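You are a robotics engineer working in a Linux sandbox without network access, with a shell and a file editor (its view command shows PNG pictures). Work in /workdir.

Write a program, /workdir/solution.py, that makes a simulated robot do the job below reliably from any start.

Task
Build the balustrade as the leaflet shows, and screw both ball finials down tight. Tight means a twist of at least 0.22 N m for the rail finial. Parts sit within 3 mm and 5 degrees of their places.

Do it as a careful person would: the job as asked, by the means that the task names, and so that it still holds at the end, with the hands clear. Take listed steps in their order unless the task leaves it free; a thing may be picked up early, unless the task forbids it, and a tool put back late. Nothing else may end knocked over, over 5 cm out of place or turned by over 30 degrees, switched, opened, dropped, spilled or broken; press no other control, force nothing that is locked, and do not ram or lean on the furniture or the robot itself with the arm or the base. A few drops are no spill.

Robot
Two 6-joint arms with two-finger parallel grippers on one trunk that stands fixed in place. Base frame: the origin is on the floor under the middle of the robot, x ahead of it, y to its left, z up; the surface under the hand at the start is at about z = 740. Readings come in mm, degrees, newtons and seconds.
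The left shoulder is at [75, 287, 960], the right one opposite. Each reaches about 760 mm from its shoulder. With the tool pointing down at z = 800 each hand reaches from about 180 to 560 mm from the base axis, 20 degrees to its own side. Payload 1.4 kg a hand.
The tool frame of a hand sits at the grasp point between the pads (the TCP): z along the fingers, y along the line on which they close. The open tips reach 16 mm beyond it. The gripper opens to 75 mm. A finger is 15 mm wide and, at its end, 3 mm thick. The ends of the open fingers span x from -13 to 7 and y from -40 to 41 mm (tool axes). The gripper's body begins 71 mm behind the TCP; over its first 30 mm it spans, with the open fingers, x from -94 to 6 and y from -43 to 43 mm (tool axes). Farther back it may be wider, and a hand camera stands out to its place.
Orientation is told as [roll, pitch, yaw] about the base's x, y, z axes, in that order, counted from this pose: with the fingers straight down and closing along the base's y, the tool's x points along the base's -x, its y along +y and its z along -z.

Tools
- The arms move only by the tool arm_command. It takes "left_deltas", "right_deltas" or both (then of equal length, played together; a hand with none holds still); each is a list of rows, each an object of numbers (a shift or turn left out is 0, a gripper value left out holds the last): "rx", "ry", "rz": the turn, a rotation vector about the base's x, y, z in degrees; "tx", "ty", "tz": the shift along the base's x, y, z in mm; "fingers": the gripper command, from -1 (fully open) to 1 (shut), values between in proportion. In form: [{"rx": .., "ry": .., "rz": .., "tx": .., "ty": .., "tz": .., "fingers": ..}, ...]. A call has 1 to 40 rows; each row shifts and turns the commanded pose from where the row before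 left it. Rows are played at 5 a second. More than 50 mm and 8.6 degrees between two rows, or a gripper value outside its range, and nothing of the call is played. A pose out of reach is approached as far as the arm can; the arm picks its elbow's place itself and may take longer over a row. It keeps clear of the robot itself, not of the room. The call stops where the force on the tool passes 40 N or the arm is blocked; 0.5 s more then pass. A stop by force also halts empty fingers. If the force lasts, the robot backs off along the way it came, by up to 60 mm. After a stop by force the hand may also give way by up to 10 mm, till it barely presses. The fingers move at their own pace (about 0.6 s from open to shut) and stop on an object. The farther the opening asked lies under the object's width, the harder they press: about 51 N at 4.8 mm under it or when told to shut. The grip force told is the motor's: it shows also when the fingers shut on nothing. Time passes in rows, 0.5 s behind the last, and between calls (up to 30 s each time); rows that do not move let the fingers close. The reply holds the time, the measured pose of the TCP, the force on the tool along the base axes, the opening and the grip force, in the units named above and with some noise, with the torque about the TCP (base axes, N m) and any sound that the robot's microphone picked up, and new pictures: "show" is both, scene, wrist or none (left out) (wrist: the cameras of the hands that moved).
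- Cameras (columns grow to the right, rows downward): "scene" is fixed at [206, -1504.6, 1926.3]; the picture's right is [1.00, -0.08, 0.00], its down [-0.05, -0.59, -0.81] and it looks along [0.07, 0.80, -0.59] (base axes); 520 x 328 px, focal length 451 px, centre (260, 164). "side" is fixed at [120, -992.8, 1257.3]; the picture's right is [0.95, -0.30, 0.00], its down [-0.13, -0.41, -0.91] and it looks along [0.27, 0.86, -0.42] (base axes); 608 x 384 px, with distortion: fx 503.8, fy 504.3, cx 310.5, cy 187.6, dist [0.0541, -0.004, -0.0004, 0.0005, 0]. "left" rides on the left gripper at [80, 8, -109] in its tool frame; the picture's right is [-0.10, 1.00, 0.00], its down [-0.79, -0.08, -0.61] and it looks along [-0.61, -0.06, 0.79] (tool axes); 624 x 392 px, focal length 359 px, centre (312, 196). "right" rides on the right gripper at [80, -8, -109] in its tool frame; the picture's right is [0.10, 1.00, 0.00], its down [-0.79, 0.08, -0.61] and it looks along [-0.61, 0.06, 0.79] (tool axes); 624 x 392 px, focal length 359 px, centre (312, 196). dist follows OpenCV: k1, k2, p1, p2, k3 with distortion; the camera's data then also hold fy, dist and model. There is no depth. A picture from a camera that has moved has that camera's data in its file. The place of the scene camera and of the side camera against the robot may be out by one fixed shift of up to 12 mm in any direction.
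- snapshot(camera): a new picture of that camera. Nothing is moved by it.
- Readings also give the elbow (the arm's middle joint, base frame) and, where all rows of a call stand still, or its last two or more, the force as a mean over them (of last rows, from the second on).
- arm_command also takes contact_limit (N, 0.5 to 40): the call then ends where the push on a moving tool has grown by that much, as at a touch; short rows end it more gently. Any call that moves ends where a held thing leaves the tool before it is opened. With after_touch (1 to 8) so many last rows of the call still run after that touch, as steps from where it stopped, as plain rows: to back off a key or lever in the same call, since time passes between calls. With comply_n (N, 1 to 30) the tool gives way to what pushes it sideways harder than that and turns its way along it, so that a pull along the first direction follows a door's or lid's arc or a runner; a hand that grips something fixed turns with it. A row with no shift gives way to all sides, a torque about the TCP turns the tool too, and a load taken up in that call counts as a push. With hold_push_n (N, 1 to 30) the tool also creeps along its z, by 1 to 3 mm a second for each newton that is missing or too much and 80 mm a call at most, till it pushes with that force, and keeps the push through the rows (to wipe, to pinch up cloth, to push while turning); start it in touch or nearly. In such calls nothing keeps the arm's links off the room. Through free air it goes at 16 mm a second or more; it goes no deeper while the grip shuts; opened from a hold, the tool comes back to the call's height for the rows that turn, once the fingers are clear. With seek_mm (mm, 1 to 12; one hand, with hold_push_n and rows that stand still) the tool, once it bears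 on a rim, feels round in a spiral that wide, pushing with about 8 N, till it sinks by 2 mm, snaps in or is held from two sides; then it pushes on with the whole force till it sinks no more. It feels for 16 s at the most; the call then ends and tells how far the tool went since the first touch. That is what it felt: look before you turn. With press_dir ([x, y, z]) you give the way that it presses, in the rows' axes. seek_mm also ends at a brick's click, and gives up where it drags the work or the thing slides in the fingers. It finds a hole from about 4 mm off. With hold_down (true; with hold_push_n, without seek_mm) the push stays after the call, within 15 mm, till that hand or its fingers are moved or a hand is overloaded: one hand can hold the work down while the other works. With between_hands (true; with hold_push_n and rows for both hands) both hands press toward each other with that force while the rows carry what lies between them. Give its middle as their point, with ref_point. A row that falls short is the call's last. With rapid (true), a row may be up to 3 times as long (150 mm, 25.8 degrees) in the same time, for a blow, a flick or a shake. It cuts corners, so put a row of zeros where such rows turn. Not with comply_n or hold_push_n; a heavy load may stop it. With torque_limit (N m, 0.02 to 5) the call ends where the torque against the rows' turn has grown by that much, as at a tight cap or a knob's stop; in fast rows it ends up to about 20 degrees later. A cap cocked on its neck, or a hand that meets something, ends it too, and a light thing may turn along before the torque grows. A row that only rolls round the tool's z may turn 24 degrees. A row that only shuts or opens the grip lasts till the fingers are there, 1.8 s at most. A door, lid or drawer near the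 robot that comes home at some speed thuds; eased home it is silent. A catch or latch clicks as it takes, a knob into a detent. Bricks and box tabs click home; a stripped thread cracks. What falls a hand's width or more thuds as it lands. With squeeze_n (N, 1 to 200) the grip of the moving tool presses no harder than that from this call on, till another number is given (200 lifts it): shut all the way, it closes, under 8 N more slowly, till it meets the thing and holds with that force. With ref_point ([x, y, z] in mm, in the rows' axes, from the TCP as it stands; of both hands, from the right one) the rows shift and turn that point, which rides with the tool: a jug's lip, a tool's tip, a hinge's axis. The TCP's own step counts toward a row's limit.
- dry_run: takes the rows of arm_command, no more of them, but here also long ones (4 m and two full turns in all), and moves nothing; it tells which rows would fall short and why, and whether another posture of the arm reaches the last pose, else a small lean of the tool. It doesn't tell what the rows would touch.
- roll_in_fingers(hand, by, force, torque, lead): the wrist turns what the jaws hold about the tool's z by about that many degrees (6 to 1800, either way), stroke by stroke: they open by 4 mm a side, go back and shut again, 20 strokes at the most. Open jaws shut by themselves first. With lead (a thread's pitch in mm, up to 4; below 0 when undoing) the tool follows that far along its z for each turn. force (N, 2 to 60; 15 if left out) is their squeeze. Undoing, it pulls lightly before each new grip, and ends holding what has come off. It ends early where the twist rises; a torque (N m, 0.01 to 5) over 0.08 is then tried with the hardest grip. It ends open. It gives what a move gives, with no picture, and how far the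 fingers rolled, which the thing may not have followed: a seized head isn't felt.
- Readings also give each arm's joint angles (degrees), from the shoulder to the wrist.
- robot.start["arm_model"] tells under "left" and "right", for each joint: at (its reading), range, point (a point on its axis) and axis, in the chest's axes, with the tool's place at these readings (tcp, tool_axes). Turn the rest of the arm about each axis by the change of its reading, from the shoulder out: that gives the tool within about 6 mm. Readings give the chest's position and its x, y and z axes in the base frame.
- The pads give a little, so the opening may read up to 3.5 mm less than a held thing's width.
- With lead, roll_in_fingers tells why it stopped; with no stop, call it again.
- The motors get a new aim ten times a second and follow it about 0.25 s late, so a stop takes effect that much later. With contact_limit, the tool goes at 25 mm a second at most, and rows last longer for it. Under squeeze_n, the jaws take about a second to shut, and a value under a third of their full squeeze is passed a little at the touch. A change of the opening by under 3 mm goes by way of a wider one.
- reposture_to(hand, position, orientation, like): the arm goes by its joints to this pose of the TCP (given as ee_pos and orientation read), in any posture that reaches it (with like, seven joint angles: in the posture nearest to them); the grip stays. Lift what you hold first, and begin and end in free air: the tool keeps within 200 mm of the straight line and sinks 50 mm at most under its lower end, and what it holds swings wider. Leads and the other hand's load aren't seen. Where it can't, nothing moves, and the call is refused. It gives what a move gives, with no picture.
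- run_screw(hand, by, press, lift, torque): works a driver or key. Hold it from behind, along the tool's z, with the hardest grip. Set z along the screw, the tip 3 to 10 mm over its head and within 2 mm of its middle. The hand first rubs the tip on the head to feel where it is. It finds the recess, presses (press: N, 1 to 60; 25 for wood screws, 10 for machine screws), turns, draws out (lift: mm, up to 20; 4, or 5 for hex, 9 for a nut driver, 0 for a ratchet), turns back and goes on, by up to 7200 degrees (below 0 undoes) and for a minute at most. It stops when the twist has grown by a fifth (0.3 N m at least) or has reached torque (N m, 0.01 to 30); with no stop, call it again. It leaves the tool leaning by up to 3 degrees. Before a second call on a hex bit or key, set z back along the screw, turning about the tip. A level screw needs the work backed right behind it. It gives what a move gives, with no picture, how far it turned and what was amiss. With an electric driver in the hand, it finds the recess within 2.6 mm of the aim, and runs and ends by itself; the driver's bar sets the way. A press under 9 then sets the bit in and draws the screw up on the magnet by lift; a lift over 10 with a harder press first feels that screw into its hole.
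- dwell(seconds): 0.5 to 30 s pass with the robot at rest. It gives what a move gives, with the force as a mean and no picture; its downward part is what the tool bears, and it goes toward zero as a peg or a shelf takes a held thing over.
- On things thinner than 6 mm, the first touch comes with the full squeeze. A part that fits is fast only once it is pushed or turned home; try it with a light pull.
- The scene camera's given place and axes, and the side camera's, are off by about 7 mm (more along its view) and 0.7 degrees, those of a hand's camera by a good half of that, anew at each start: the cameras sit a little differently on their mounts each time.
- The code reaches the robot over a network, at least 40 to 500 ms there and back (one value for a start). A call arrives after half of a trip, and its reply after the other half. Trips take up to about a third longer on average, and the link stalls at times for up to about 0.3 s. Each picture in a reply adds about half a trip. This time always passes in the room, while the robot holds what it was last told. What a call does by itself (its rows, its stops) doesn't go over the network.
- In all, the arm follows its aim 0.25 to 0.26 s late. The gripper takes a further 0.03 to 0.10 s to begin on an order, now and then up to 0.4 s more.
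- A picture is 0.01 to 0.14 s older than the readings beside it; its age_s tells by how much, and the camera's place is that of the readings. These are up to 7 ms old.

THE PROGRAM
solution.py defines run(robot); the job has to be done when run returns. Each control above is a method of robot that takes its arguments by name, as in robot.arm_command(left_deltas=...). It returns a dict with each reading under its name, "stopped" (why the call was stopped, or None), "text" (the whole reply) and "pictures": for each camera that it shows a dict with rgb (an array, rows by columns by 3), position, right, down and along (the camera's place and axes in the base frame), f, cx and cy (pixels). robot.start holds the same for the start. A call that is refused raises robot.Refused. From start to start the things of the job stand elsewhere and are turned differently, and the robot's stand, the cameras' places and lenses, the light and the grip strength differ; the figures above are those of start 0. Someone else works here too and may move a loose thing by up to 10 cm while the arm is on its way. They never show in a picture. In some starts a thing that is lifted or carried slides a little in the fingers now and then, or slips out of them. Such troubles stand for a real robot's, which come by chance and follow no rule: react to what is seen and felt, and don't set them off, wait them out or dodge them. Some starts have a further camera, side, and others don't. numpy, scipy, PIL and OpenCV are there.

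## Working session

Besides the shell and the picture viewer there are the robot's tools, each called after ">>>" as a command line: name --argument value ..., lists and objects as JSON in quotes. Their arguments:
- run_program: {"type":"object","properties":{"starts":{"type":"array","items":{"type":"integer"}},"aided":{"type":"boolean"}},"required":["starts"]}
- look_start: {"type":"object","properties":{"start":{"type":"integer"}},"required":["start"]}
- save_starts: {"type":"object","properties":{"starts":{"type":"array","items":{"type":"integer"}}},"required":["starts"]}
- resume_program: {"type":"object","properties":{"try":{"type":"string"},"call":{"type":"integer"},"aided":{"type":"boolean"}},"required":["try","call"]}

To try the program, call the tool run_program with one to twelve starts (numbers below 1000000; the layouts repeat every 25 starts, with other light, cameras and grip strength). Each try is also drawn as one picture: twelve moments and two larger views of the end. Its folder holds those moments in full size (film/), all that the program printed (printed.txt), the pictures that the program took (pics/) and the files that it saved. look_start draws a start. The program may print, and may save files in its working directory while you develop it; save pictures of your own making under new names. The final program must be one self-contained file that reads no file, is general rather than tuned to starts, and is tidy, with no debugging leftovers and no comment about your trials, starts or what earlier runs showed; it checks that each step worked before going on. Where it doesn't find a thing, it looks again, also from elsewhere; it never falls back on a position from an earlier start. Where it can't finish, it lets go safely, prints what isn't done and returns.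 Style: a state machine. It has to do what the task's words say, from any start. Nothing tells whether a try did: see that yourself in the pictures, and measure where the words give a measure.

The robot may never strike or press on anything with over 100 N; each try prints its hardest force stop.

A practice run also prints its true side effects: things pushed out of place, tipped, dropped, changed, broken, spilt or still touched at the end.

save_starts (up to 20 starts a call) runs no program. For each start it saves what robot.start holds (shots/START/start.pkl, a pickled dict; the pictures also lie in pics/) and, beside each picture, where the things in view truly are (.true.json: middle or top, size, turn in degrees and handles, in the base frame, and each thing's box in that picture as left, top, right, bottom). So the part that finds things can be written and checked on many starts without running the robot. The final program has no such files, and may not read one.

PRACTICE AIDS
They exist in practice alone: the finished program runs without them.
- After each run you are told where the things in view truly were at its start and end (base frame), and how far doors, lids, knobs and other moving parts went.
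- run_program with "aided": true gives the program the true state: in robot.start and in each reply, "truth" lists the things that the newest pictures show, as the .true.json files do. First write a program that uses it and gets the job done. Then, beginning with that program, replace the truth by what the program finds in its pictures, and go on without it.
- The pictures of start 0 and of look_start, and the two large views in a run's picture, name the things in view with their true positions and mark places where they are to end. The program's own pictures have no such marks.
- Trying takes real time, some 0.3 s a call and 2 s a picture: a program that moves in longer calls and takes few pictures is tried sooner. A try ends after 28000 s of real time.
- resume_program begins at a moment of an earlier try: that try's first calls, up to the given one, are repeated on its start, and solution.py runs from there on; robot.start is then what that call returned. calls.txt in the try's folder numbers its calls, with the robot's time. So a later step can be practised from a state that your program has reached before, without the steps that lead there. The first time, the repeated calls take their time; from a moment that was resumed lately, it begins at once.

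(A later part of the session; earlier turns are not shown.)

```bash
cd /workdir; cat src/85_job.py
```

```text
# ---------------------------------------------------------------- the state machine

class State(Enum):
    SURVEY = auto()
    TAKE_STOCK = auto()
    SEARCH = auto()
    PLACE_BASE = auto()
    CHOOSE = auto()
    PICK = auto()
    SET_DOWN = auto()
    FIT = auto()
    CHECK = auto()
    TIGHTEN = auto()
    RECOVER = auto()
    FINISH = auto()
    DONE = auto()


class Job:
    """Each state is the method of its name, and returns the next state."""

    PATIENCE = 60       # changes of state allowed between two finished seats
    MOST_PULLS = 14

    def __init__(self, robot):
        self.robot, self.arms = robot, [Arm(robot, name) for name in SIDES]
        self.arms[0].other, self.arms[1].other = self.arms[1], self.arms[0]
        self.scene = Scene(self.arms)
        self.planner, self.towing, self.lookout = Planner(self.scene), Towing(self.scene), Lookout(self.scene)
        self.hands = Hands(self.scene, self.planner, self.lookout)
        self.state, self.patience = State.SURVEY, self.PATIENCE
        self.seat = self.move = self.inspected = None
        self.hint = np.array([350.0, 0, TABLE_Z])       # where to begin looking for what is missing
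        self.searches = self.pulls = self.attempts = 0

    def advance(self):
        try:
            self.state = getattr(self, self.state.name.lower())()
        except (Trouble, self.robot.Refused) as trouble:
            print(f"Trouble: {trouble}.")
            self.state = State.RECOVER
        self.patience -= 1
        if self.patience < 0 and self.state is not State.DONE:
            self.state = State.FINISH

    def survey(self):
        for arm in self.arms:
            arm.anchor()
        self.lookout.survey()
        return State.TAKE_STOCK

    def take_stock(self):
        scene = self.scene
        if not scene.base:
            return State.SEARCH
        for seat in scene.open_seats():
            if seat.tried and seat.kind != "finial" and self.sits(scene.occupant(seat), seat):
                self.fill(seat)
        self.seat = next((seat for seat in scene.seats if seat.kind == "finial" and seat.filled and not seat.tight), None)
        if self.seat:
            return State.TIGHTEN
        if not scene.open_seats():
            return State.FINISH
        if not scene.loose(scene.next_seat().kind) or (scene.missing() and self.searches < 6):
            return State.SEARCH
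        awkward = self.towing.awkwardness(scene.base.pose[None])[0] > 0
        return State.PLACE_BASE if awkward and self.pulls < self.MOST_PULLS else State.CHOOSE

    def search(self):
        self.searches += 1
        self.patience += 1.5
        if not self.lookout.search(self.hint):
            self.scene.floor.searched[:] = False
            self.patience -= 20
        self.scene.fit_furniture()
        return State.TAKE_STOCK

    def place_base(self):
        self.pulls += 1
        self.hands.look_at_base(1)
        pull, blockers = self.towing.next_pull()
        self.patience = self.PATIENCE
        if blockers:
            self.move = self.planner.removal(blockers[0], self.scene.base.footing())
            return State.PICK
        if not pull:
            return State.CHOOSE
        self.hands.tow(*pull)
        return State.TAKE_STOCK

    def choose(self):
        """Takes a close look at the next part, and then plans its move."""
        scene = self.scene
        self.seat = scene.next_seat()
        inspected, self.inspected = self.inspected, None
        for part in scene.loose(self.seat.kind):
            if part.marks == inspected:
                self.move = self.planner.route(part, self.seat)
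                return State.PICK
        part, before = self.planner.part_for(self.seat), scene.chart.pictures
        for mark in part.marks:
            if mark in scene.chart.marks:
                self.lookout.inspect(scene.chart.value(mark))
        for mark in part.marks:
            mark.credit -= 1.0 * (mark.seen <= before)
        if min(mark.seen for mark in part.marks) > before:
            self.inspected = part.marks
        else:
            self.lose_track(part.centre)
        if part.kind == "rail":
            scene.fit_furniture()
        return State.TAKE_STOCK

    def pick(self):
        self.attempts = 0
        self.hands.pick(self.move)
        return State.SET_DOWN if self.move.rest else State.FIT

    def set_down(self):
        self.hands.set_down(self.move)
        return State.TAKE_STOCK

    def fit(self):
        self.attempts += 1
        way = self.planner.way_in(self.move.arm, self.seat)
        if way is None or self.attempts > 5:
            self.move.arm.shunned.append(self.move.arm.build.solve(*hand_pose(self.move.part, self.move.grip)))
            return State.SET_DOWN
        return State.CHECK if self.hands.fit(self.move.arm, self.seat, *way, helped=self.attempts > 1) else State.FIT

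    def sits(self, part, seat, higher=0.0):
        return bool(part) and min(mark.seen for mark in part.marks) >= 0 and -4 < part.centre[2] - TABLE_Z - seat.z < 4 + higher

    def look_at(self, seat):
        """The part that is seen on a seat's line, if any is in three tries."""
        scene, before = self.scene, self.scene.chart.pictures
        for _ in range(3):
            for _, point, _ in scene.base.seated(seat).landmarks()[:1 + (seat.kind == "rail")]:
                self.lookout.inspect(point, 35, across=scene.base.axes[:, 0])
            part = scene.occupant(seat)
            if part and min(mark.seen for mark in part.marks) > before:
                return part

    def fill(self, seat):
        seat.filled, self.patience = True, self.PATIENCE
        print(f"Step {seat.step}: the {seat.kind} is in place.")

    def check(self):
        """A part that was felt to go in counts as seated, unless it is seen to hang higher."""
        part = self.look_at(self.seat)
        if part and not self.sits(part, self.seat, (THREAD_LENGTH + 2) * (self.seat.kind == "finial")):
            raise Trouble(f"the {self.seat.kind} is not down in its seat")
        self.fill(self.seat)
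        return State.TAKE_STOCK

    def tighten(self):
        part = self.scene.occupant(self.seat) or self.look_at(self.seat)
        if not part:
            self.seat.filled = False
            raise Trouble("the finial is not on its stud")
        tight = self.hands.tighten(self.seat, part)
        part = self.look_at(self.seat)
        if not tight or (part and not self.sits(part, self.seat)):
            raise Trouble("the finial is not tight yet")
        self.seat.tight, self.patience = True, self.PATIENCE
        return State.TAKE_STOCK

    def lose_track(self, place):
        self.hint, self.searches = place, 0
        self.scene.floor.searched[:] = False

    def recover(self):
        self.inspected = None
        self.scene.fit_furniture()
        for arm in (arm for arm in self.arms if not is_parked(arm)):
            lost = arm.held and not width_fits(arm.held.kind, arm.grip(SHUT))
            if lost:
                self.lose_track(arm.pose()[0])
                self.scene.let_go(arm)
            self.hands.withdraw(arm)
            if lost:
                self.lookout.inspect(self.hint * FLAT + (TABLE_Z + 50) * UP, 50, (260, 330))
        if any(arm.held for arm in self.arms):
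            return State.SET_DOWN if self.move.rest else State.FIT
        return State.TAKE_STOCK

    def finish(self):
        for arm in self.arms:
            with suppress(Trouble, self.robot.Refused):
                self.hands.withdraw(arm)
                if arm.held:
                    self.hands.set_down(self.move)
                self.lookout.park(arm)
        for seat in self.scene.seats:
            if not seat.filled or (seat.kind == "finial" and not seat.tight):
                print(f"Not done: step {seat.step}, the {seat.kind} is not {'tight' if seat.filled else 'in place'}.")
        return State.DONE


def run(robot):
    job = Job(robot)
    while job.state is not State.DONE:
        job.advance()
```

```bash
cd /workdir; cat src/10_geometry.py src/20_kinematics.py
```

```text
import base64
import lzma
import struct
from contextlib import suppress
from dataclasses import dataclass, field, replace
from enum import Enum, auto

import cv2
import numpy as np
from scipy.optimize import linear_sum_assignment
from scipy.spatial import cKDTree
from scipy.spatial.transform import Rotation

cv2.setNumThreads(1)


class Trouble(Exception):
    """A step did not work; the state machine decides what to do next."""


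class NoWay(Trouble):
    """No clear way was found, and nothing has moved."""


class Stopped(Trouble):
    """The robot has ended a call early."""


# ---------------------------------------------------------------- geometry

EX, EY, UP = np.eye(3)
FLAT = EX + EY
TABLE_Z, BOARD_Z = 740.0, 755.0
TOOL_DOWN = np.diag([-1.0, 1.0, -1.0])


def norm(v):
    return np.linalg.norm(v, axis=-1)


def unit(v):
    return v / np.maximum(norm(v), 1e-9)[..., None]


def angle_between(a, b):
    return np.degrees(np.arccos(np.clip(np.sum(unit(a) * unit(b), -1), -1, 1)))


def heading(v):
    return np.degrees(np.arctan2(v[..., 1], v[..., 0]))


def unit_at(degrees):
    return np.stack([np.cos(np.radians(degrees)), np.sin(np.radians(degrees))], -1)


def turn(vector):
    return Rotation.from_rotvec(np.radians(vector)).as_matrix()


def turn_vector(matrix):
    return np.degrees(Rotation.from_matrix(matrix).as_rotvec())


def about(axis, degrees):
    """Turns about coordinate axis 0, 1 or 2, for any array of angles."""
    c, s = np.cos(np.radians(degrees)), np.sin(np.radians(degrees))
    i, j = (axis + 1) % 3, (axis + 2) % 3
    matrix = np.zeros(np.shape(degrees) + (3, 3))
    matrix[..., axis, axis] = 1
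    matrix[..., i, i] = matrix[..., j, j] = c
    matrix[..., j, i], matrix[..., i, j] = s, -s
    return matrix


def apply(matrix, v):
    return (matrix @ np.asarray(v, float)[..., None])[..., 0]


def inverse(matrix):
    return np.swapaxes(matrix, -1, -2)


def turn_onto(axis, start=UP):
    """The smallest turn that takes one direction to another."""
    across = np.cross(start, axis)
    return turn(angle_between(start, axis) * (unit(across) if norm(across) > 1e-6 else EX))


def riding(lever):
    """How a point at the end of a lever moves as the lever's root shifts (mm) and turns (degrees)."""
    return np.c_[np.eye(3), np.radians(np.cross(lever, np.eye(3)))]


def tool_axes(azimuth, lean):
    """Fingers down, leaning so that they point ahead along the azimuth."""
    return about(2, azimuth) @ about(1, -np.asarray(lean, float)) @ TOOL_DOWN


@dataclass
class Solid:
    """A box whose upright edges are rounded; a cylinder where the radius fills it."""
    centre: np.ndarray
    half: tuple
    radius: float = 0.0
    axes: np.ndarray = field(default_factory=lambda: np.eye(3))

    def shrunk(self, by):
        return replace(self, half=tuple(np.subtract(self.half, by)), radius=max(self.radius - by, 0))

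    def distance(self, points):
        d = np.abs((points - self.centre) @ self.axes) - self.half
        x, y, z = d[..., 0] + self.radius, d[..., 1] + self.radius, d[..., 2]
        side = np.hypot(np.maximum(x, 0), np.maximum(y, 0)) + np.minimum(np.maximum(x, y), 0) - self.radius
        return np.hypot(np.maximum(side, 0), np.maximum(z, 0)) + np.minimum(np.maximum(side, z), 0)


def cylinder(centre, radius, height, axis=UP):
    return Solid(np.asarray(centre, float), (radius, radius, height / 2), radius, turn_onto(axis))


def clearance(balls, solids, enough=40.0):
    """Least distance to the solids for each set of balls (x, y, z, radius); capped at `enough`."""
    x, y, z, radii = np.moveaxis(balls, -1, 0).reshape(4, -1).astype(np.float32)
    least, reach = np.full(len(radii), enough, np.float32), radii + np.float32(enough)
    for solid in solids:
        middle, half = solid.centre.tolist(), (np.abs(solid.axes) @ solid.half).tolist()
        near = np.flatnonzero(np.abs(z - middle[2]) < half[2] + reach)
        for axis, values in ((1, y), (0, x)):
            near = near[np.abs(values[near] - middle[axis]) < half[axis] + reach[near]]
        if len(near):
            least[near] = np.minimum(least[near], solid.distance(np.c_[x[near], y[near], z[near]]) - radii[near])
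    return least.reshape(balls.shape[:-1]).min(-1).astype(float)


# ---------------------------------------------------------------- the arms' build

SIDES = {"left": 1, "right": -1}
JOINT_AXES = (2, 1, 1, 1, 0, 2)
LINKS = np.array([[20, 0, 0], [0, 0, 264], [245, 0, 60], [0, 0, -74], [0, 0, 0], [-44, 0, -166.3]])
JOINT_LOW = np.array([-148.0, -88, -58, -178, -88, -118])
JOINT_HIGH = np.array([148.0, 118, 85, -2, 88, 118])
# Degrees by which a joint trails its command, against its motion and one-sidedly: unloaded, and per N m of load.
FRICTION = np.array([[0.42, 0.35, 0.15, 0.74, 0.82, 0.87], [0, 0.12, 0.16, 0.47, 0.95, 0]])
SAG = np.array([[0, 0.09, -0.08, -0.06, 0.03, 0], [0, -0.02, -0.02, 0.09, -0.42, 0]])
LASH = np.array([-0.15, -0.05, -0.03, -0.06, -0.16, -0.2])
STIFFNESS = np.array([1.4, 1.4, 1.4, 0.175, 0.175, 0.175])  # N m per degree
CAMERA_AXES = Rotation.from_matrix([[-0.0974, -0.787, -0.6093], [0.9953, -0.0772, -0.0595],
                                    [-0.0002, -0.6121, 0.7908]]).as_matrix()
CAMERA_PLACE = np.array([80.0, 7.9, -109.9])
FULL_GAP = 75.0
TRUEST_POSE = np.array([0.0, 30, -7, -23, 0, 0])            # where the tool's place is read without error

# Balls (x, y, z, radius) that fill a hand, in tool axes; a finger's y counts from its inner face.
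FINGER_BALLS = np.array(
    [[x, thick / 2, z, max(thick / 2, 2.5)]
     for z, back, thick, count in [(13.5, -2, 3, 2), (8, -7, 4, 3), (1, -13, 5, 3), (-7, -17, 6, 3), (-16, -22, 8, 3),
                                   (-28, -30, 13, 3), (-42, -46, 19, 3), (-58, -94, 24, 5)]
     for x in np.linspace(back + max(thick / 2, 2.5), 7.5 - max(thick / 2, 2.5), count)])
PALM_BALLS = np.array(
    [[x, y, -78, 12] for x in (-84, -64, -44, -24, -4) for y in (-33, -11, 11, 33)]
    + [[-44, 0, z, 31] for z in (-105, -135, -165)] + [[-78, 0, -98, 20]]
    + [[x, x / 11, -123, 8] for x in (-5, 10, 25, 40, 55)] + [[87, 8, -121, 21]], float)
# The robot's shelf, trunk and shoulders, with the allowance that its own guard keeps round them.
ROBOT_BODY = [Solid(np.array([-20.0, 0, 822.5]), (183, 41.5, 436), 20, about(0, 90)), cylinder([-120, 0, 1300], 45, 800),
              cylinder([60, 300, 945], 58, 200), cylinder([60, -300, 945], 58, 200)]


class Build:
    """One arm's kinematics, with the errors of its joint readings, its camera's mount and its stand."""

    # joint offsets, camera shift and turn, stand shift and turn, joint flex per N m, offsets that pass with the posture
    USUAL = np.r_[0, 0.05, 0.1, 0, 0, 0.5, np.zeros(10), -0.9, 0, 0, 0.04, 0.08, 0.37, 0.62, np.zeros(7)]
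    SPREAD = np.r_[0.45, 0.35, 0.3, 2.7, 1.6, 2, 3, 2.2, 4, 0.3, 0.3, 0.3, 0.8, 0.8, 0.6, 0.15, 0.3, 1e-3,
                   1e-3, 0.01, 0.02, 0.08, 0.08, 1e-3, 0.09, 0.08, 0.08, 0.13, 0.13, 0.15]

    def __init__(self, side, errors=USUAL):
        self.side, self.errors, self.offsets = side, errors, errors[:6]
        mirror = np.diag([1.0, side, 1.0])
        self.camera_place = mirror @ CAMERA_PLACE + errors[6:9]
        self.camera_axes = mirror @ CAMERA_AXES @ np.diag([side, 1.0, 1.0]) @ turn(errors[9:12])
        self.root, self.root_axes = np.array([60.0, 300.0 * side, 960.0]), np.eye(3)
        ideal = self.chain(TRUEST_POSE)[0][6]
        self.root_axes = turn(errors[15:18])
        self.root = self.root + ideal - self.tool(TRUEST_POSE)[0] + errors[12:15]
        self.offsets = errors[:6] + errors[24:]

    def chain(self, angles):
        """Places and axes of the six joints and of the tool, for true joint angles."""
        place, axes = np.broadcast_to(self.root, angles.shape[:-1] + (3,)), self.root_axes
        places, frames = [place], []
        for j in range(6):
            axes = axes @ about(JOINT_AXES[j], angles[..., j])
            place = place + axes @ LINKS[j]
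            places.append(place)
            frames.append(axes)
        return places, frames + [axes @ TOOL_DOWN]

    def burden(self, joints):
        """The torque (N m) that the arm's own weight puts on each joint."""
        places, frames = self.chain(joints)
        weights = [((places[1] + places[2]) / 2, 1.47), ((places[2] + places[3]) / 2, 0.98),
                   ((places[3] + places[4]) / 2, 0.47), (places[4] - 20 * frames[4][..., 2], 0.4),
                   (places[6] + frames[6] @ [-44, 0, -100], 0.7)]
        torque = np.zeros(joints.shape)
        for j in range(1, 5):
            lever = sum(mass * (place - places[j]) for place, mass in weights[j - 1:])
            axis = frames[j][..., JOINT_AXES[j]]
            torque[..., j] = 9.81e-3 * (lever[..., 0] * axis[..., 1] - lever[..., 1] * axis[..., 0])
        return torque

    def misreading(self, joints, way=0.0):
        """True minus read joint angles: a fixed offset, bending under the arm's weight, and backlash."""
        return self.offsets + self.errors[18:24] * self.burden(joints) + LASH * way

    def tool(self, joints, way=0.0):
        places, frames = self.chain(joints + self.misreading(joints, way))
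        return places[6], frames[6]

    def camera(self, joints, way=0.0):
        place, axes = self.tool(joints, way)
        return place + axes @ self.camera_place, axes @ self.camera_axes

    def slopes(self, joints):
        """How the tool and the camera shift (mm) and turn (degrees) with each of the errors."""
        builds = [self] + [Build(self.side, self.errors + nudge) for nudge in 1e-3 * np.eye(len(self.errors))]
        place, axes = map(np.array, zip(*[build.tool(joints) for build in builds]))
        eye = place + apply(axes, [build.camera_place for build in builds])
        eye_axes = axes @ [build.camera_axes for build in builds]
        return [1e3 * np.c_[p[1:] - p[0], turn_vector(a[1:] @ a[0].T)].T for p, a in ((place, axes), (eye, eye_axes))]

    def solve(self, place, axes):
        """The joint readings that put the tool at a pose; NaN where it is out of reach."""
        wrist = (place - 44 * axes[..., 0] - 166.3 * axes[..., 2] - self.root) @ self.root_axes
        yaw = heading(wrist)
        m = about(2, -yaw) @ self.root_axes.T @ axes @ TOOL_DOWN
        pitch = np.arctan2(m[..., 0, 2], m[..., 2, 2])
        out = np.hypot(wrist[..., 0], wrist[..., 1]) - 20 + 74 * np.sin(pitch)
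        up = wrist[..., 2] + 74 * np.cos(pitch)
        span, upper, fore = np.hypot(out, up), 264.0, np.hypot(245, 60)
        with np.errstate(invalid="ignore"):
            shoulder = np.arctan2(out, up) - np.arccos((upper ** 2 + span ** 2 - fore ** 2) / (2 * upper * span))
            elbow = np.arccos((span ** 2 - upper ** 2 - fore ** 2) / (2 * upper * fore)) - np.arctan2(245, 60)
        angles = np.degrees(np.stack([np.radians(yaw), shoulder, elbow, pitch - shoulder - elbow,
                                      np.arcsin(np.clip(-m[..., 1, 2], -1, 1)),
                                      np.arctan2(m[..., 1, 0], m[..., 1, 1])], -1))
        return angles - self.misreading(angles)

    def jacobian(self, joints):
        """Tool motion (m and rad) per radian of each joint."""
        places, frames = self.chain(joints)
        axes = np.array([frames[j][:, JOINT_AXES[j]] for j in range(6)])
        return np.vstack([np.cross(axes, places[6] - np.array(places[:6])).T / 1000, axes.T])

    def balls(self, joints, gap, load=()):
        """Balls that fill the hand, its load and the arm, for each row of joints; the fingers come first."""
        places, frames = self.chain(joints + self.misreading(joints))
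        finger = FINGER_BALLS + [0, gap / 2, 0, 0]
        hand = np.vstack([finger, finger * [1, -1, 1, 1], PALM_BALLS * [1, self.side, 1, 1], np.reshape(load, (-1, 4))])
        arm = [(places[4] + 55 * frames[3][..., 0], 38), (places[4] + 30 * frames[3][..., 2], 36), (places[3], 40)]
        arm += [(places[3] + share * (places[2] - places[3]), 38) for share in (0.2, 0.4, 0.6, 0.8, 1.0)]
        centres = np.concatenate([places[6][:, None] + hand[:, :3] @ inverse(frames[6]),
                                  np.stack([centre for centre, _ in arm], 1)], 1)
        radii = np.r_[hand[:, 3], [radius for _, radius in arm]]
        return np.concatenate([centres, np.broadcast_to(radii[:, None], centres.shape[:2] + (1,))], -1)


def joint_room(joints):
    """Degrees to the nearest end of a joint's range; negative out of reach."""
    return np.nan_to_num(np.minimum(joints - JOINT_LOW, JOINT_HIGH - joints).min(-1), nan=-99.0)


IDEAL = {name: Build(side, 0 * Build.USUAL) for name, side in SIDES.items()}


def read_joints(reply, name):
    """Joint readings in this program's convention, sharpened by the finer reading of the tool's place."""
    q, side = reply[name + "_joint angles"], SIDES[name]
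    joints = np.array([-side * q[0], q[1], q[3] - 90, q[4] - 90, side * (q[5] - 90), side * q[6]])
    jacobian = IDEAL[name].jacobian(joints)[:3] * np.radians(1000)
    miss = reply[name + "_ee_pos"] - IDEAL[name].tool(joints)[0]
    return joints + jacobian.T @ np.linalg.solve(jacobian @ jacobian.T + 9 * np.eye(3), miss)
```

```bash
cd /workdir; cat src/30_arm.py src/40_parts.py
```

```text
# ---------------------------------------------------------------- moving an arm

RANDOM = np.random.default_rng(0)
OPEN, SHUT = -1.0, 1.0


def fingers_for(gap):
    return float(np.clip(1 - 2 * gap / FULL_GAP, OPEN, SHUT))


@dataclass(eq=False)
class View:
    """A hand camera's picture, with the joint readings it was taken at."""
    arm: "Arm"
    rgb: np.ndarray
    focal: float
    joints: np.ndarray
    way: np.ndarray
    surfaces: np.ndarray = None
    slopes: dict = None

    def camera(self):
        return self.arm.build.camera(self.joints, self.way)

    def lens(self, shrink=1):
        rows, columns = np.array(self.rgb.shape[:2]) / shrink
        return np.array([[self.focal / shrink, 0, (columns - 1) / 2], [0, self.focal / shrink, (rows - 1) / 2], [0, 0, 1]])

    def shows(self, ray, margin):
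        """Whether a direction in the camera's axes lies in the picture, by this many pixels."""
        return (np.abs(ray[:2]) * self.focal < (self.lens()[:2, 2] - margin) * ray[2]).all()

    def bareness(self):
        """For each cell of the picture, how surely it shows the bench or its furniture."""
        return self.surfaces[..., 1:5].sum(2)

    def bare_at(self, point):
        """Whether the picture shows nothing but bench where a thing at this point would appear."""
        place, axes = self.camera()
        seen = (point - place) @ axes
        pixels = (seen + 4 * np.vstack([EX, EY, -EX, -EY])) @ self.lens(4).T
        cells = np.clip(np.round(pixels[:, 1::-1] / pixels[:, 2:]), 0, np.array(self.surfaces.shape[:2]) - 1)
        return self.shows(seen, 15) and self.bareness()[tuple(cells.astype(int).T)].min() > 0.7


class Arm:
    """Plans in joint space, and leads the soft joints by as much as their friction holds them back."""

    def __init__(self, robot, name):
        self.robot, self.name, self.build = robot, name, Build(SIDES[name])
        self.other = None
        self.held = None        # the part in the fingers, in tool axes
        self.weight = 0.0       # N that the arm bears of it
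        self.shunned = []       # postures in which something has gone wrong
        self.way, self.trim = np.zeros(6), np.zeros(6)
        self.read(robot.start)
        self.command, self.goal = self.joints.copy(), self.joints.copy()

    def read(self, reply):
        self.joints, self.gap = read_joints(reply, self.name), reply[self.name + "_finger_gap"]

    def note(self, reply):
        self.read(reply)
        self.other.read(reply)
        return reply

    def load(self):
        return self.held.balls() if self.held else ()

    def leaning(self):
        """The side of its backlash on which each joint rests."""
        return np.clip((self.command - self.joints) / 0.5, -1, 1)

    def pose(self):
        return self.build.tool(self.joints, self.leaning())

    def aimed_pose(self):
        return self.build.tool(self.goal)

    def picture(self):
        shot = self.play([self.command], show="wrist")["pictures"][self.name]
        return View(self, shot["rgb"], shot["f"], self.joints, self.leaning())

    def anchor(self):
        """Commands the pose the arm is in, after a call that left the commanded pose unknown."""
        place, axes = IDEAL[self.name].tool(self.joints)
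        self.command, self.goal, self.trim = self.joints.copy(), self.joints.copy(), np.zeros(6)
        with suppress(self.robot.Refused):
            self.note(self.robot.reposture_to(
                hand=self.name, position=place.tolist(),
                orientation=Rotation.from_matrix(axes @ TOOL_DOWN).as_euler("xyz", degrees=True).tolist()))

    def play(self, commands, fingers=None, rest=0, **options):
        """Sends joint commands as rows of tool motion."""
        path = np.vstack([self.command, commands])
        places, axes = IDEAL[self.name].tool(path)
        counts = 1 + np.maximum(norm(np.diff(places, axis=0)) / 46, norm(turn_vector(axes[1:] @ inverse(axes[:-1]))) / 8)
        path = np.vstack([path[0]] + [np.linspace(a, b, int(n) + 1)[1:] for a, b, n in zip(path, path[1:], counts)])
        path = np.vstack([path] + [path[-1]] * rest)
        places, axes = IDEAL[self.name].tool(path)
        steps = np.c_[np.diff(places, axis=0), turn_vector(axes[1:] @ inverse(axes[:-1]))]
        rows = [dict(zip(("tx", "ty", "tz", "rx", "ry", "rz"), step)) for step in steps.tolist()]
        if fingers is not None:
            rows[0]["fingers"] = float(fingers)
        for first in range(0, len(rows), 40):
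            reply = self.note(self.robot.arm_command(**{self.name + "_deltas": rows[first:first + 40]}, **options))
            self.command = path[min(first + 40, len(rows))]
            if reply["stopped"] or "out of reach" in reply["text"]:
                self.shunned += [] if "torque_limit" in options else [self.goal]
                self.anchor()
                self.other.anchor()
                raise Stopped(f"the {self.name} arm was held up: {reply['stopped'] or 'out of reach'}")
        return reply

    def follow(self, goals, push=0.0, **options):
        """Takes the joints through these readings; `push` is a force (N) for the tool to press with."""
        if joint_room(goals).min() < -2:
            raise NoWay(f"the {self.name} arm cannot go that way")
        force, commands = push + self.weight * UP, []
        for goal, burden in zip(goals, self.build.burden(goals)):
            self.way = np.where(np.abs(goal - self.goal) > 0.03, np.sign(goal - self.goal), self.way)
            self.goal = goal
            extra = self.build.jacobian(goal)[:3].T @ force / STIFFNESS if force.any() else 0
            lag = (FRICTION[0] + FRICTION[1] * np.abs(burden)) * self.way + SAG[0] + SAG[1] * burden
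            commands.append(goal + lag + self.trim + extra)
        return self.play(np.clip(commands, JOINT_LOW - [0, 0, 6, 0, 0, 0], JOINT_HIGH), **options)

    def slide(self, place, axes=None, step=12.0, **options):
        """A straight move of the tool, `step` mm a row."""
        start, start_axes = self.aimed_pose()
        twist = np.zeros(3) if axes is None else turn_vector(axes @ start_axes.T)
        shares = np.linspace(0, 1, 2 + int(max(norm(place - start) / step, norm(twist) / 4)))[1:, None]
        return self.follow(self.build.solve(start + shares * (place - start), turn(shares * twist) @ start_axes), **options)

    def settle(self, place, axes, back, tolerance=1.0, tries=4):
        """Comes in from `back` again and again, with the command trimmed each time, until the tool rests on the spot."""
        goal = self.build.solve(place, axes)
        run_up = goal - self.build.solve(place + back, axes)
        way = np.where(run_up < 0, -1.0, 1.0)
        swing = way * np.maximum(0.8 - np.abs(run_up), 0)
        path = (goal - np.outer([1, 1, 1, 0.75, 0.5, 0.25, 0.1, 0], run_up)
                - np.outer([0, 1, 1, 0.5, 0, 0, 0, 0], swing))
        along = unit(back)
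        for attempt in range(tries):
            self.follow(path, rest=1)
            miss = self.pose()[0] - place
            if max(norm(miss - miss @ along * along), abs(miss @ along) / 2) < tolerance * max(1, 0.5 + attempt / 2):
                break
            if attempt + 1 < tries:
                self.trim = np.clip(self.trim + (0.7 if attempt == 0 else 0.5) * self.shortfall(), -5, 5)
        return miss

    def compliance(self):
        """By how many mm the tool gives way to each newton."""
        jacobian = self.build.jacobian(self.joints)[:3]
        return np.radians(1000) * jacobian / STIFFNESS @ jacobian.T

    def shortfall(self):
        return self.goal - self.joints - LASH * self.leaning()

    def grip(self, fingers, **options):
        self.play([self.command], fingers=fingers, **options)
        return self.gap

    def open_to(self, gap):
        return self.grip(fingers_for(gap))

    def relax(self, **options):
        """Takes the pose that the arm is in as its goal, so that it presses on nothing."""
        self.way, self.trim = np.zeros(6), np.zeros(6)
        self.goal = self.joints.copy()
        self.follow(self.goal[None], **options)

    def body(self):
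        """Balls that fill this arm as it stands, from the shoulder on."""
        upper = np.linspace(*self.build.chain(self.joints)[0][1:3], 5)[:-1]
        return np.vstack([np.c_[upper, np.full(4, 40)], self.build.balls(self.joints[None], self.gap, self.load())[0]])

    def room(self, joints, solids, gap=None):
        """Clearance of the arm from the solids, the robot's body and the other arm, for each row of joints."""
        gap = self.gap if gap is None else gap
        balls = self.build.balls(joints, gap, self.load())
        return np.min([clearance(balls, solids), self.room_from_robot(joints, balls, gap), self.room_from_other(balls)], 0)

    def room_from_robot(self, joints, balls, gap):
        """Clearance from the robot's body and the other upper arm, by the raw readings that the robot's guard goes by."""
        guarded = ROBOT_BODY + [cylinder(self.other.build.root + 150 * UP, 62, 300)]
        least = clearance(balls, guarded, 60)
        near = least < 60
        least[near] = clearance(IDEAL[self.name].balls(joints[near], gap + 14, self.load()), guarded, 45) - 2
        return least

    def room_from_other(self, balls):
        least, theirs = np.full(len(balls), 100.0), self.other.body()
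        near = np.flatnonzero((norm(balls[:, -8:, None, :3] - theirs[-8:, :3]).min((1, 2)) < 520))
        for size in np.unique(np.ceil(theirs[:, 3] / 14)) if len(near) else ():
            group = theirs[np.ceil(theirs[:, 3] / 14) == size]
            apart = cKDTree(group[:, :3]).query(balls[near, :, :3], distance_upper_bound=150)[0]
            least[near] = np.minimum(least[near], (apart - balls[near, :, 3]).min(1) - group[:, 3].max() - 18)
        return least

    def travel(self, goal, solids, margin=25.0, gap=None, **options):
        """Moves through free air to a goal in joint space, along the shortest clear curve of many tried."""
        if joint_room(goal) < 0:
            raise NoWay(f"the {self.name} arm does not reach there")
        start, count = self.goal, 900
        options["fingers"] = None if gap is None else fingers_for(gap)
        s = np.linspace(0, 1, 41)[:, None]
        weights = np.c_[(1 - s) ** 3, 3 * s * (1 - s) ** 2, 3 * s * s * (1 - s), s ** 3]
        bend = (RANDOM.normal(size=(count, 1, 6)) + 0.7 * RANDOM.normal(size=(count, 2, 6))) * [14, 18, 18, 22, 18, 24]
        bend = (bend + [0, -14, -16, 10, 0, 0]) * np.linspace(0, 1.8, count)[:, None, None]
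        shares = RANDOM.uniform([-0.1, 0.5], [0.5, 1.1], (count, 2))[..., None]
        shares[0, :, 0] = 1 / 3, 2 / 3
        inner = np.clip(start + shares * (goal - start) + bend, JOINT_LOW + 2, JOINT_HIGH - 2)
        curves = weights @ np.concatenate([np.tile(start, (count, 1, 1)), inner, np.tile(goal, (count, 1, 1))], 1)
        ends = self.room(np.array([start, goal]), solids, gap) - 1
        for batch in np.split(curves, [1, 10] + list(range(40, count, 60))):
            places = self.build.chain(batch)[0][6]
            gone = np.c_[np.zeros(len(batch)), np.cumsum(norm(np.diff(places, axis=1)), axis=1)]
            needed = np.minimum(margin, np.minimum(ends[0] + 0.25 * gone, ends[1] + 0.25 * (gone[:, -1:] - gone)))
            clear = (self.room(batch.reshape(-1, 6), solids, gap).reshape(gone.shape) >= needed).all(1)
            if clear.any():
                return self.run_along(batch[np.argmin(np.where(clear, gone[:, -1], np.inf))], **options)
        raise NoWay(f"the {self.name} arm finds no clear way")

    def run_along(self, curve, **options):
        places, axes = self.build.tool(curve)
        rows = np.max([norm(np.diff(places, axis=0)) / 42, norm(turn_vector(axes[1:] @ inverse(axes[:-1]))) / 7.3,
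                       np.abs(np.diff(curve, axis=0)).max(1) / 8], axis=0)
        rows *= 1 + np.maximum(-38 - curve[1:, 2], 0) / 14     # a stretched elbow magnifies the force reading
        rows = np.r_[0, np.cumsum(rows + 1e-6)]
        t = np.linspace(0, 1, int(1.2 * rows[-1]) + 3)[1:]
        eased = (0.6 * t + 0.4 * t * t * (3 - 2 * t)) * rows[-1]
        self.trim = np.zeros(6)
        self.follow(np.column_stack([np.interp(eased, rows, joint) for joint in curve.T]), **options)
        if norm(self.pose()[0] - places[-1]) > 25:
            self.shunned.append(self.goal)
            self.relax()
            raise Trouble(f"something is in the {self.name} arm's way")

    def viewpoints(self, target, distances, spots, solids, margin=25.0):
        """Clear poses from which the camera has the target at one of these spots (tangents off its axis)."""
        radial = heading(target - self.build.root)
        azimuth, lean, distance, spot = (grid.ravel() for grid in np.meshgrid(
            radial + np.arange(-100, 101, 12.5), np.arange(-20, 71, 10), distances, np.arange(len(spots))))
        axes = tool_axes(azimuth, lean)
        sight = apply(axes @ self.build.camera_axes, unit(np.c_[spots, np.ones(len(spots))])[spot])
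        eye = target - sight * distance[:, None]
        joints = self.build.solve(eye - axes @ self.build.camera_place, axes)
        keep = np.flatnonzero(joint_room(joints) > 5)
        keep = keep[self.room(joints[keep], solids, 0) > margin]
        return joints[keep], eye[keep]


# ---------------------------------------------------------------- the parts and their seats

@dataclass(frozen=True)
class Shape:
    count: int
    radius: float       # half the width at which it is gripped
    height: float
    holds: tuple        # heights over its middle at which the fingers may take it
    reversible: bool    # fits either way up
    weight: float       # N
    lying: tuple        # its tilt and the height of its middle when it is laid down; a cover falls upright from there
    leeway: float       # tilt from which it rights itself when it is let go


SHAPES = {
    "cover": Shape(2, 25.0, 18, (-0.5,), False, 0.5, (60, 26.5), 25),
    "rod": Shape(3, 6.0, 164, (-30, -15, 0, 20, 45), True, 0.5, (90, 6), 0),
    "sleeve": Shape(2, 11.5, 46, (0, 12), True, 0.3, (90, 11.5), 10),
    "cup": Shape(1, 19.0, 30, (-5, -2), False, 0.5, (107, 18), 30),
    "urn": Shape(1, 23.0, 62, (4.5,), False, 1.0, (83, 21.5), 10),
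    "bead": Shape(2, 19.5, 33, (0,), True, 0.5, (90, 19.5), 12),
    "rail": Shape(1, 18.0, 18, (1, 4), False, 5.0, (0, 9), 0),
    "collar": Shape(2, 17.5, 12, (2.5,), True, 0.3, (90, 17.5), 30),
    "finial": Shape(2, 17.7, 46, (5.3,), False, 0.8, (79, 17), 10),
}
ROUND_KINDS, LONG_KINDS = ("cover", "sleeve", "cup", "bead", "urn", "collar", "finial"), ("rod", "rail")
POST_X, HOLE_X, RAIL_LENGTH = 125.0, 60.0, 304.0
BEAM_TOP, ROD_TOP, SHOULDER, STUD_TOP = 40.0, 179.0, 170.0, 209.0    # over the table
BASE_KINDS = ("hole", "shoulder", "stud")
BASE_FEATURES = ([("hole", np.array([x, 0, BEAM_TOP])) for x in (-HOLE_X, 0, HOLE_X)]
                 + [(kind, np.array([x, 0, z])) for kind, z in (("shoulder", SHOULDER - 3), ("stud", STUD_TOP))
                    for x in (-POST_X, POST_X)])


@dataclass(eq=False)
class Seat:
    """A part's place: how far along the base, and how high its middle, over the table."""
    step: int
    kind: str
    x: float
    z: float
    top: float              # the part has to come in from over this height
    tried: bool = False     # a part has been brought to it
    filled: bool = False
    tight: bool = False

    @property
    def hover(self):
        """Height of the part's middle while it waits to go in."""
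        return self.top + SHAPES[self.kind].height / 2 + 22

    @property
    def entry(self):
        """Height of the part's middle as it meets the close fit."""
        return (SHOULDER if self.kind == "cover" else self.top) + SHAPES[self.kind].height / 2


def leaflet_seats():
    posts, outer = (-POST_X, POST_X), (-HOLE_X, HOLE_X)
    return ([Seat(2, "cover", x, 49, STUD_TOP) for x in posts]
            + [Seat(3, "rod", x, ROD_TOP - 82, BEAM_TOP) for x in (0, *outer)]
            + [Seat(4, "cup", 0, 55, ROD_TOP)] + [Seat(4, "sleeve", x, 63, ROD_TOP) for x in outer]
            + [Seat(5, "urn", 0, 101, ROD_TOP)] + [Seat(5, "bead", x, 102.5, ROD_TOP) for x in outer]
            + [Seat(6, "rail", 0, 179, STUD_TOP)]
            + [Seat(7, "collar", x, 194, STUD_TOP) for x in posts]
            + [Seat(8, "finial", x, 223, STUD_TOP) for x in posts])


@dataclass(eq=False)
class Part:
    """A part at a pose: z runs along its bore, and x along the rail."""
    kind: str
    centre: np.ndarray
    axes: np.ndarray
    marks: tuple = ()
    play: float = 15.0      # by how much the fingers open wider than it

    @property
    def shape(self):
        return SHAPES[self.kind]

    @property
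    def tilt(self):
        return angle_between(self.axes[:, 2], UP)

    @property
    def opening(self):
        return max(2 * self.shape.radius, 23) + self.play

    def turned(self, matrix):
        return replace(self, axes=self.axes @ matrix)

    def landmarks(self):
        """What the eye sees of it: kind, place and axis of each feature."""
        x, _, z = self.axes.T
        if self.kind == "rod":
            return [("tip", self.centre + end * self.shape.height / 2 * z, end * z) for end in (1, -1)]
        if self.kind == "rail":
            return [("eye", self.centre + end * POST_X * x + self.shape.height / 2 * z, -end * x) for end in (-1, 1)]
        return [(self.kind, self.centre, z)]

    def solid(self):
        shape = self.shape
        if self.kind == "rail":
            return Solid(self.centre, (RAIL_LENGTH / 2, shape.radius, shape.height / 2), 0, self.axes)
        return Solid(self.centre, (shape.radius, shape.radius, shape.height / 2), shape.radius, self.axes)

    def balls(self):
        """Balls that roughly fill it."""
        shape = self.shape
        if self.kind == "rail":
            inside, radius = [[x, y, 0] for x in np.linspace(-143, 143, 14) for y in (-9, 9)], 11
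        elif shape.height > 1.5 * shape.radius:
            radius, end = shape.radius, max(shape.height / 2 - shape.radius, 0)
            inside = np.outer(np.linspace(-end, end, 2 + int(end / 7)), UP)
        else:
            radius = shape.height / 2
            inside = about(2, np.arange(0, 360, 45)) @ [shape.radius - radius, 0, 0]
        return np.c_[self.centre + inside @ self.axes.T, np.full(len(inside), radius)]


@dataclass
class Base:
    """The balustrade's base, standing at x, y and turned by yaw."""
    pose: np.ndarray

    @property
    def axes(self):
        return about(2, self.pose[2])

    def point(self, x, z):
        return np.r_[self.pose[:2], TABLE_Z] + self.axes @ [x, 0, z]

    def seated(self, seat):
        return Part(seat.kind, self.point(seat.x, seat.z), self.axes)

    def footing(self):
        return ([Solid(self.point(0, 24), (158, 27, 16), 0, self.axes)]
                + [Solid(self.point(x, 4), (32, 65, 4), 0, self.axes) for x in (-POST_X, POST_X)])

    def posts(self):
        return [cylinder(self.point(x, top / 2), radius, top)
                for x in (-POST_X, POST_X) for radius, top in ((12, SHOULDER), (4.5, STUD_TOP))]
```

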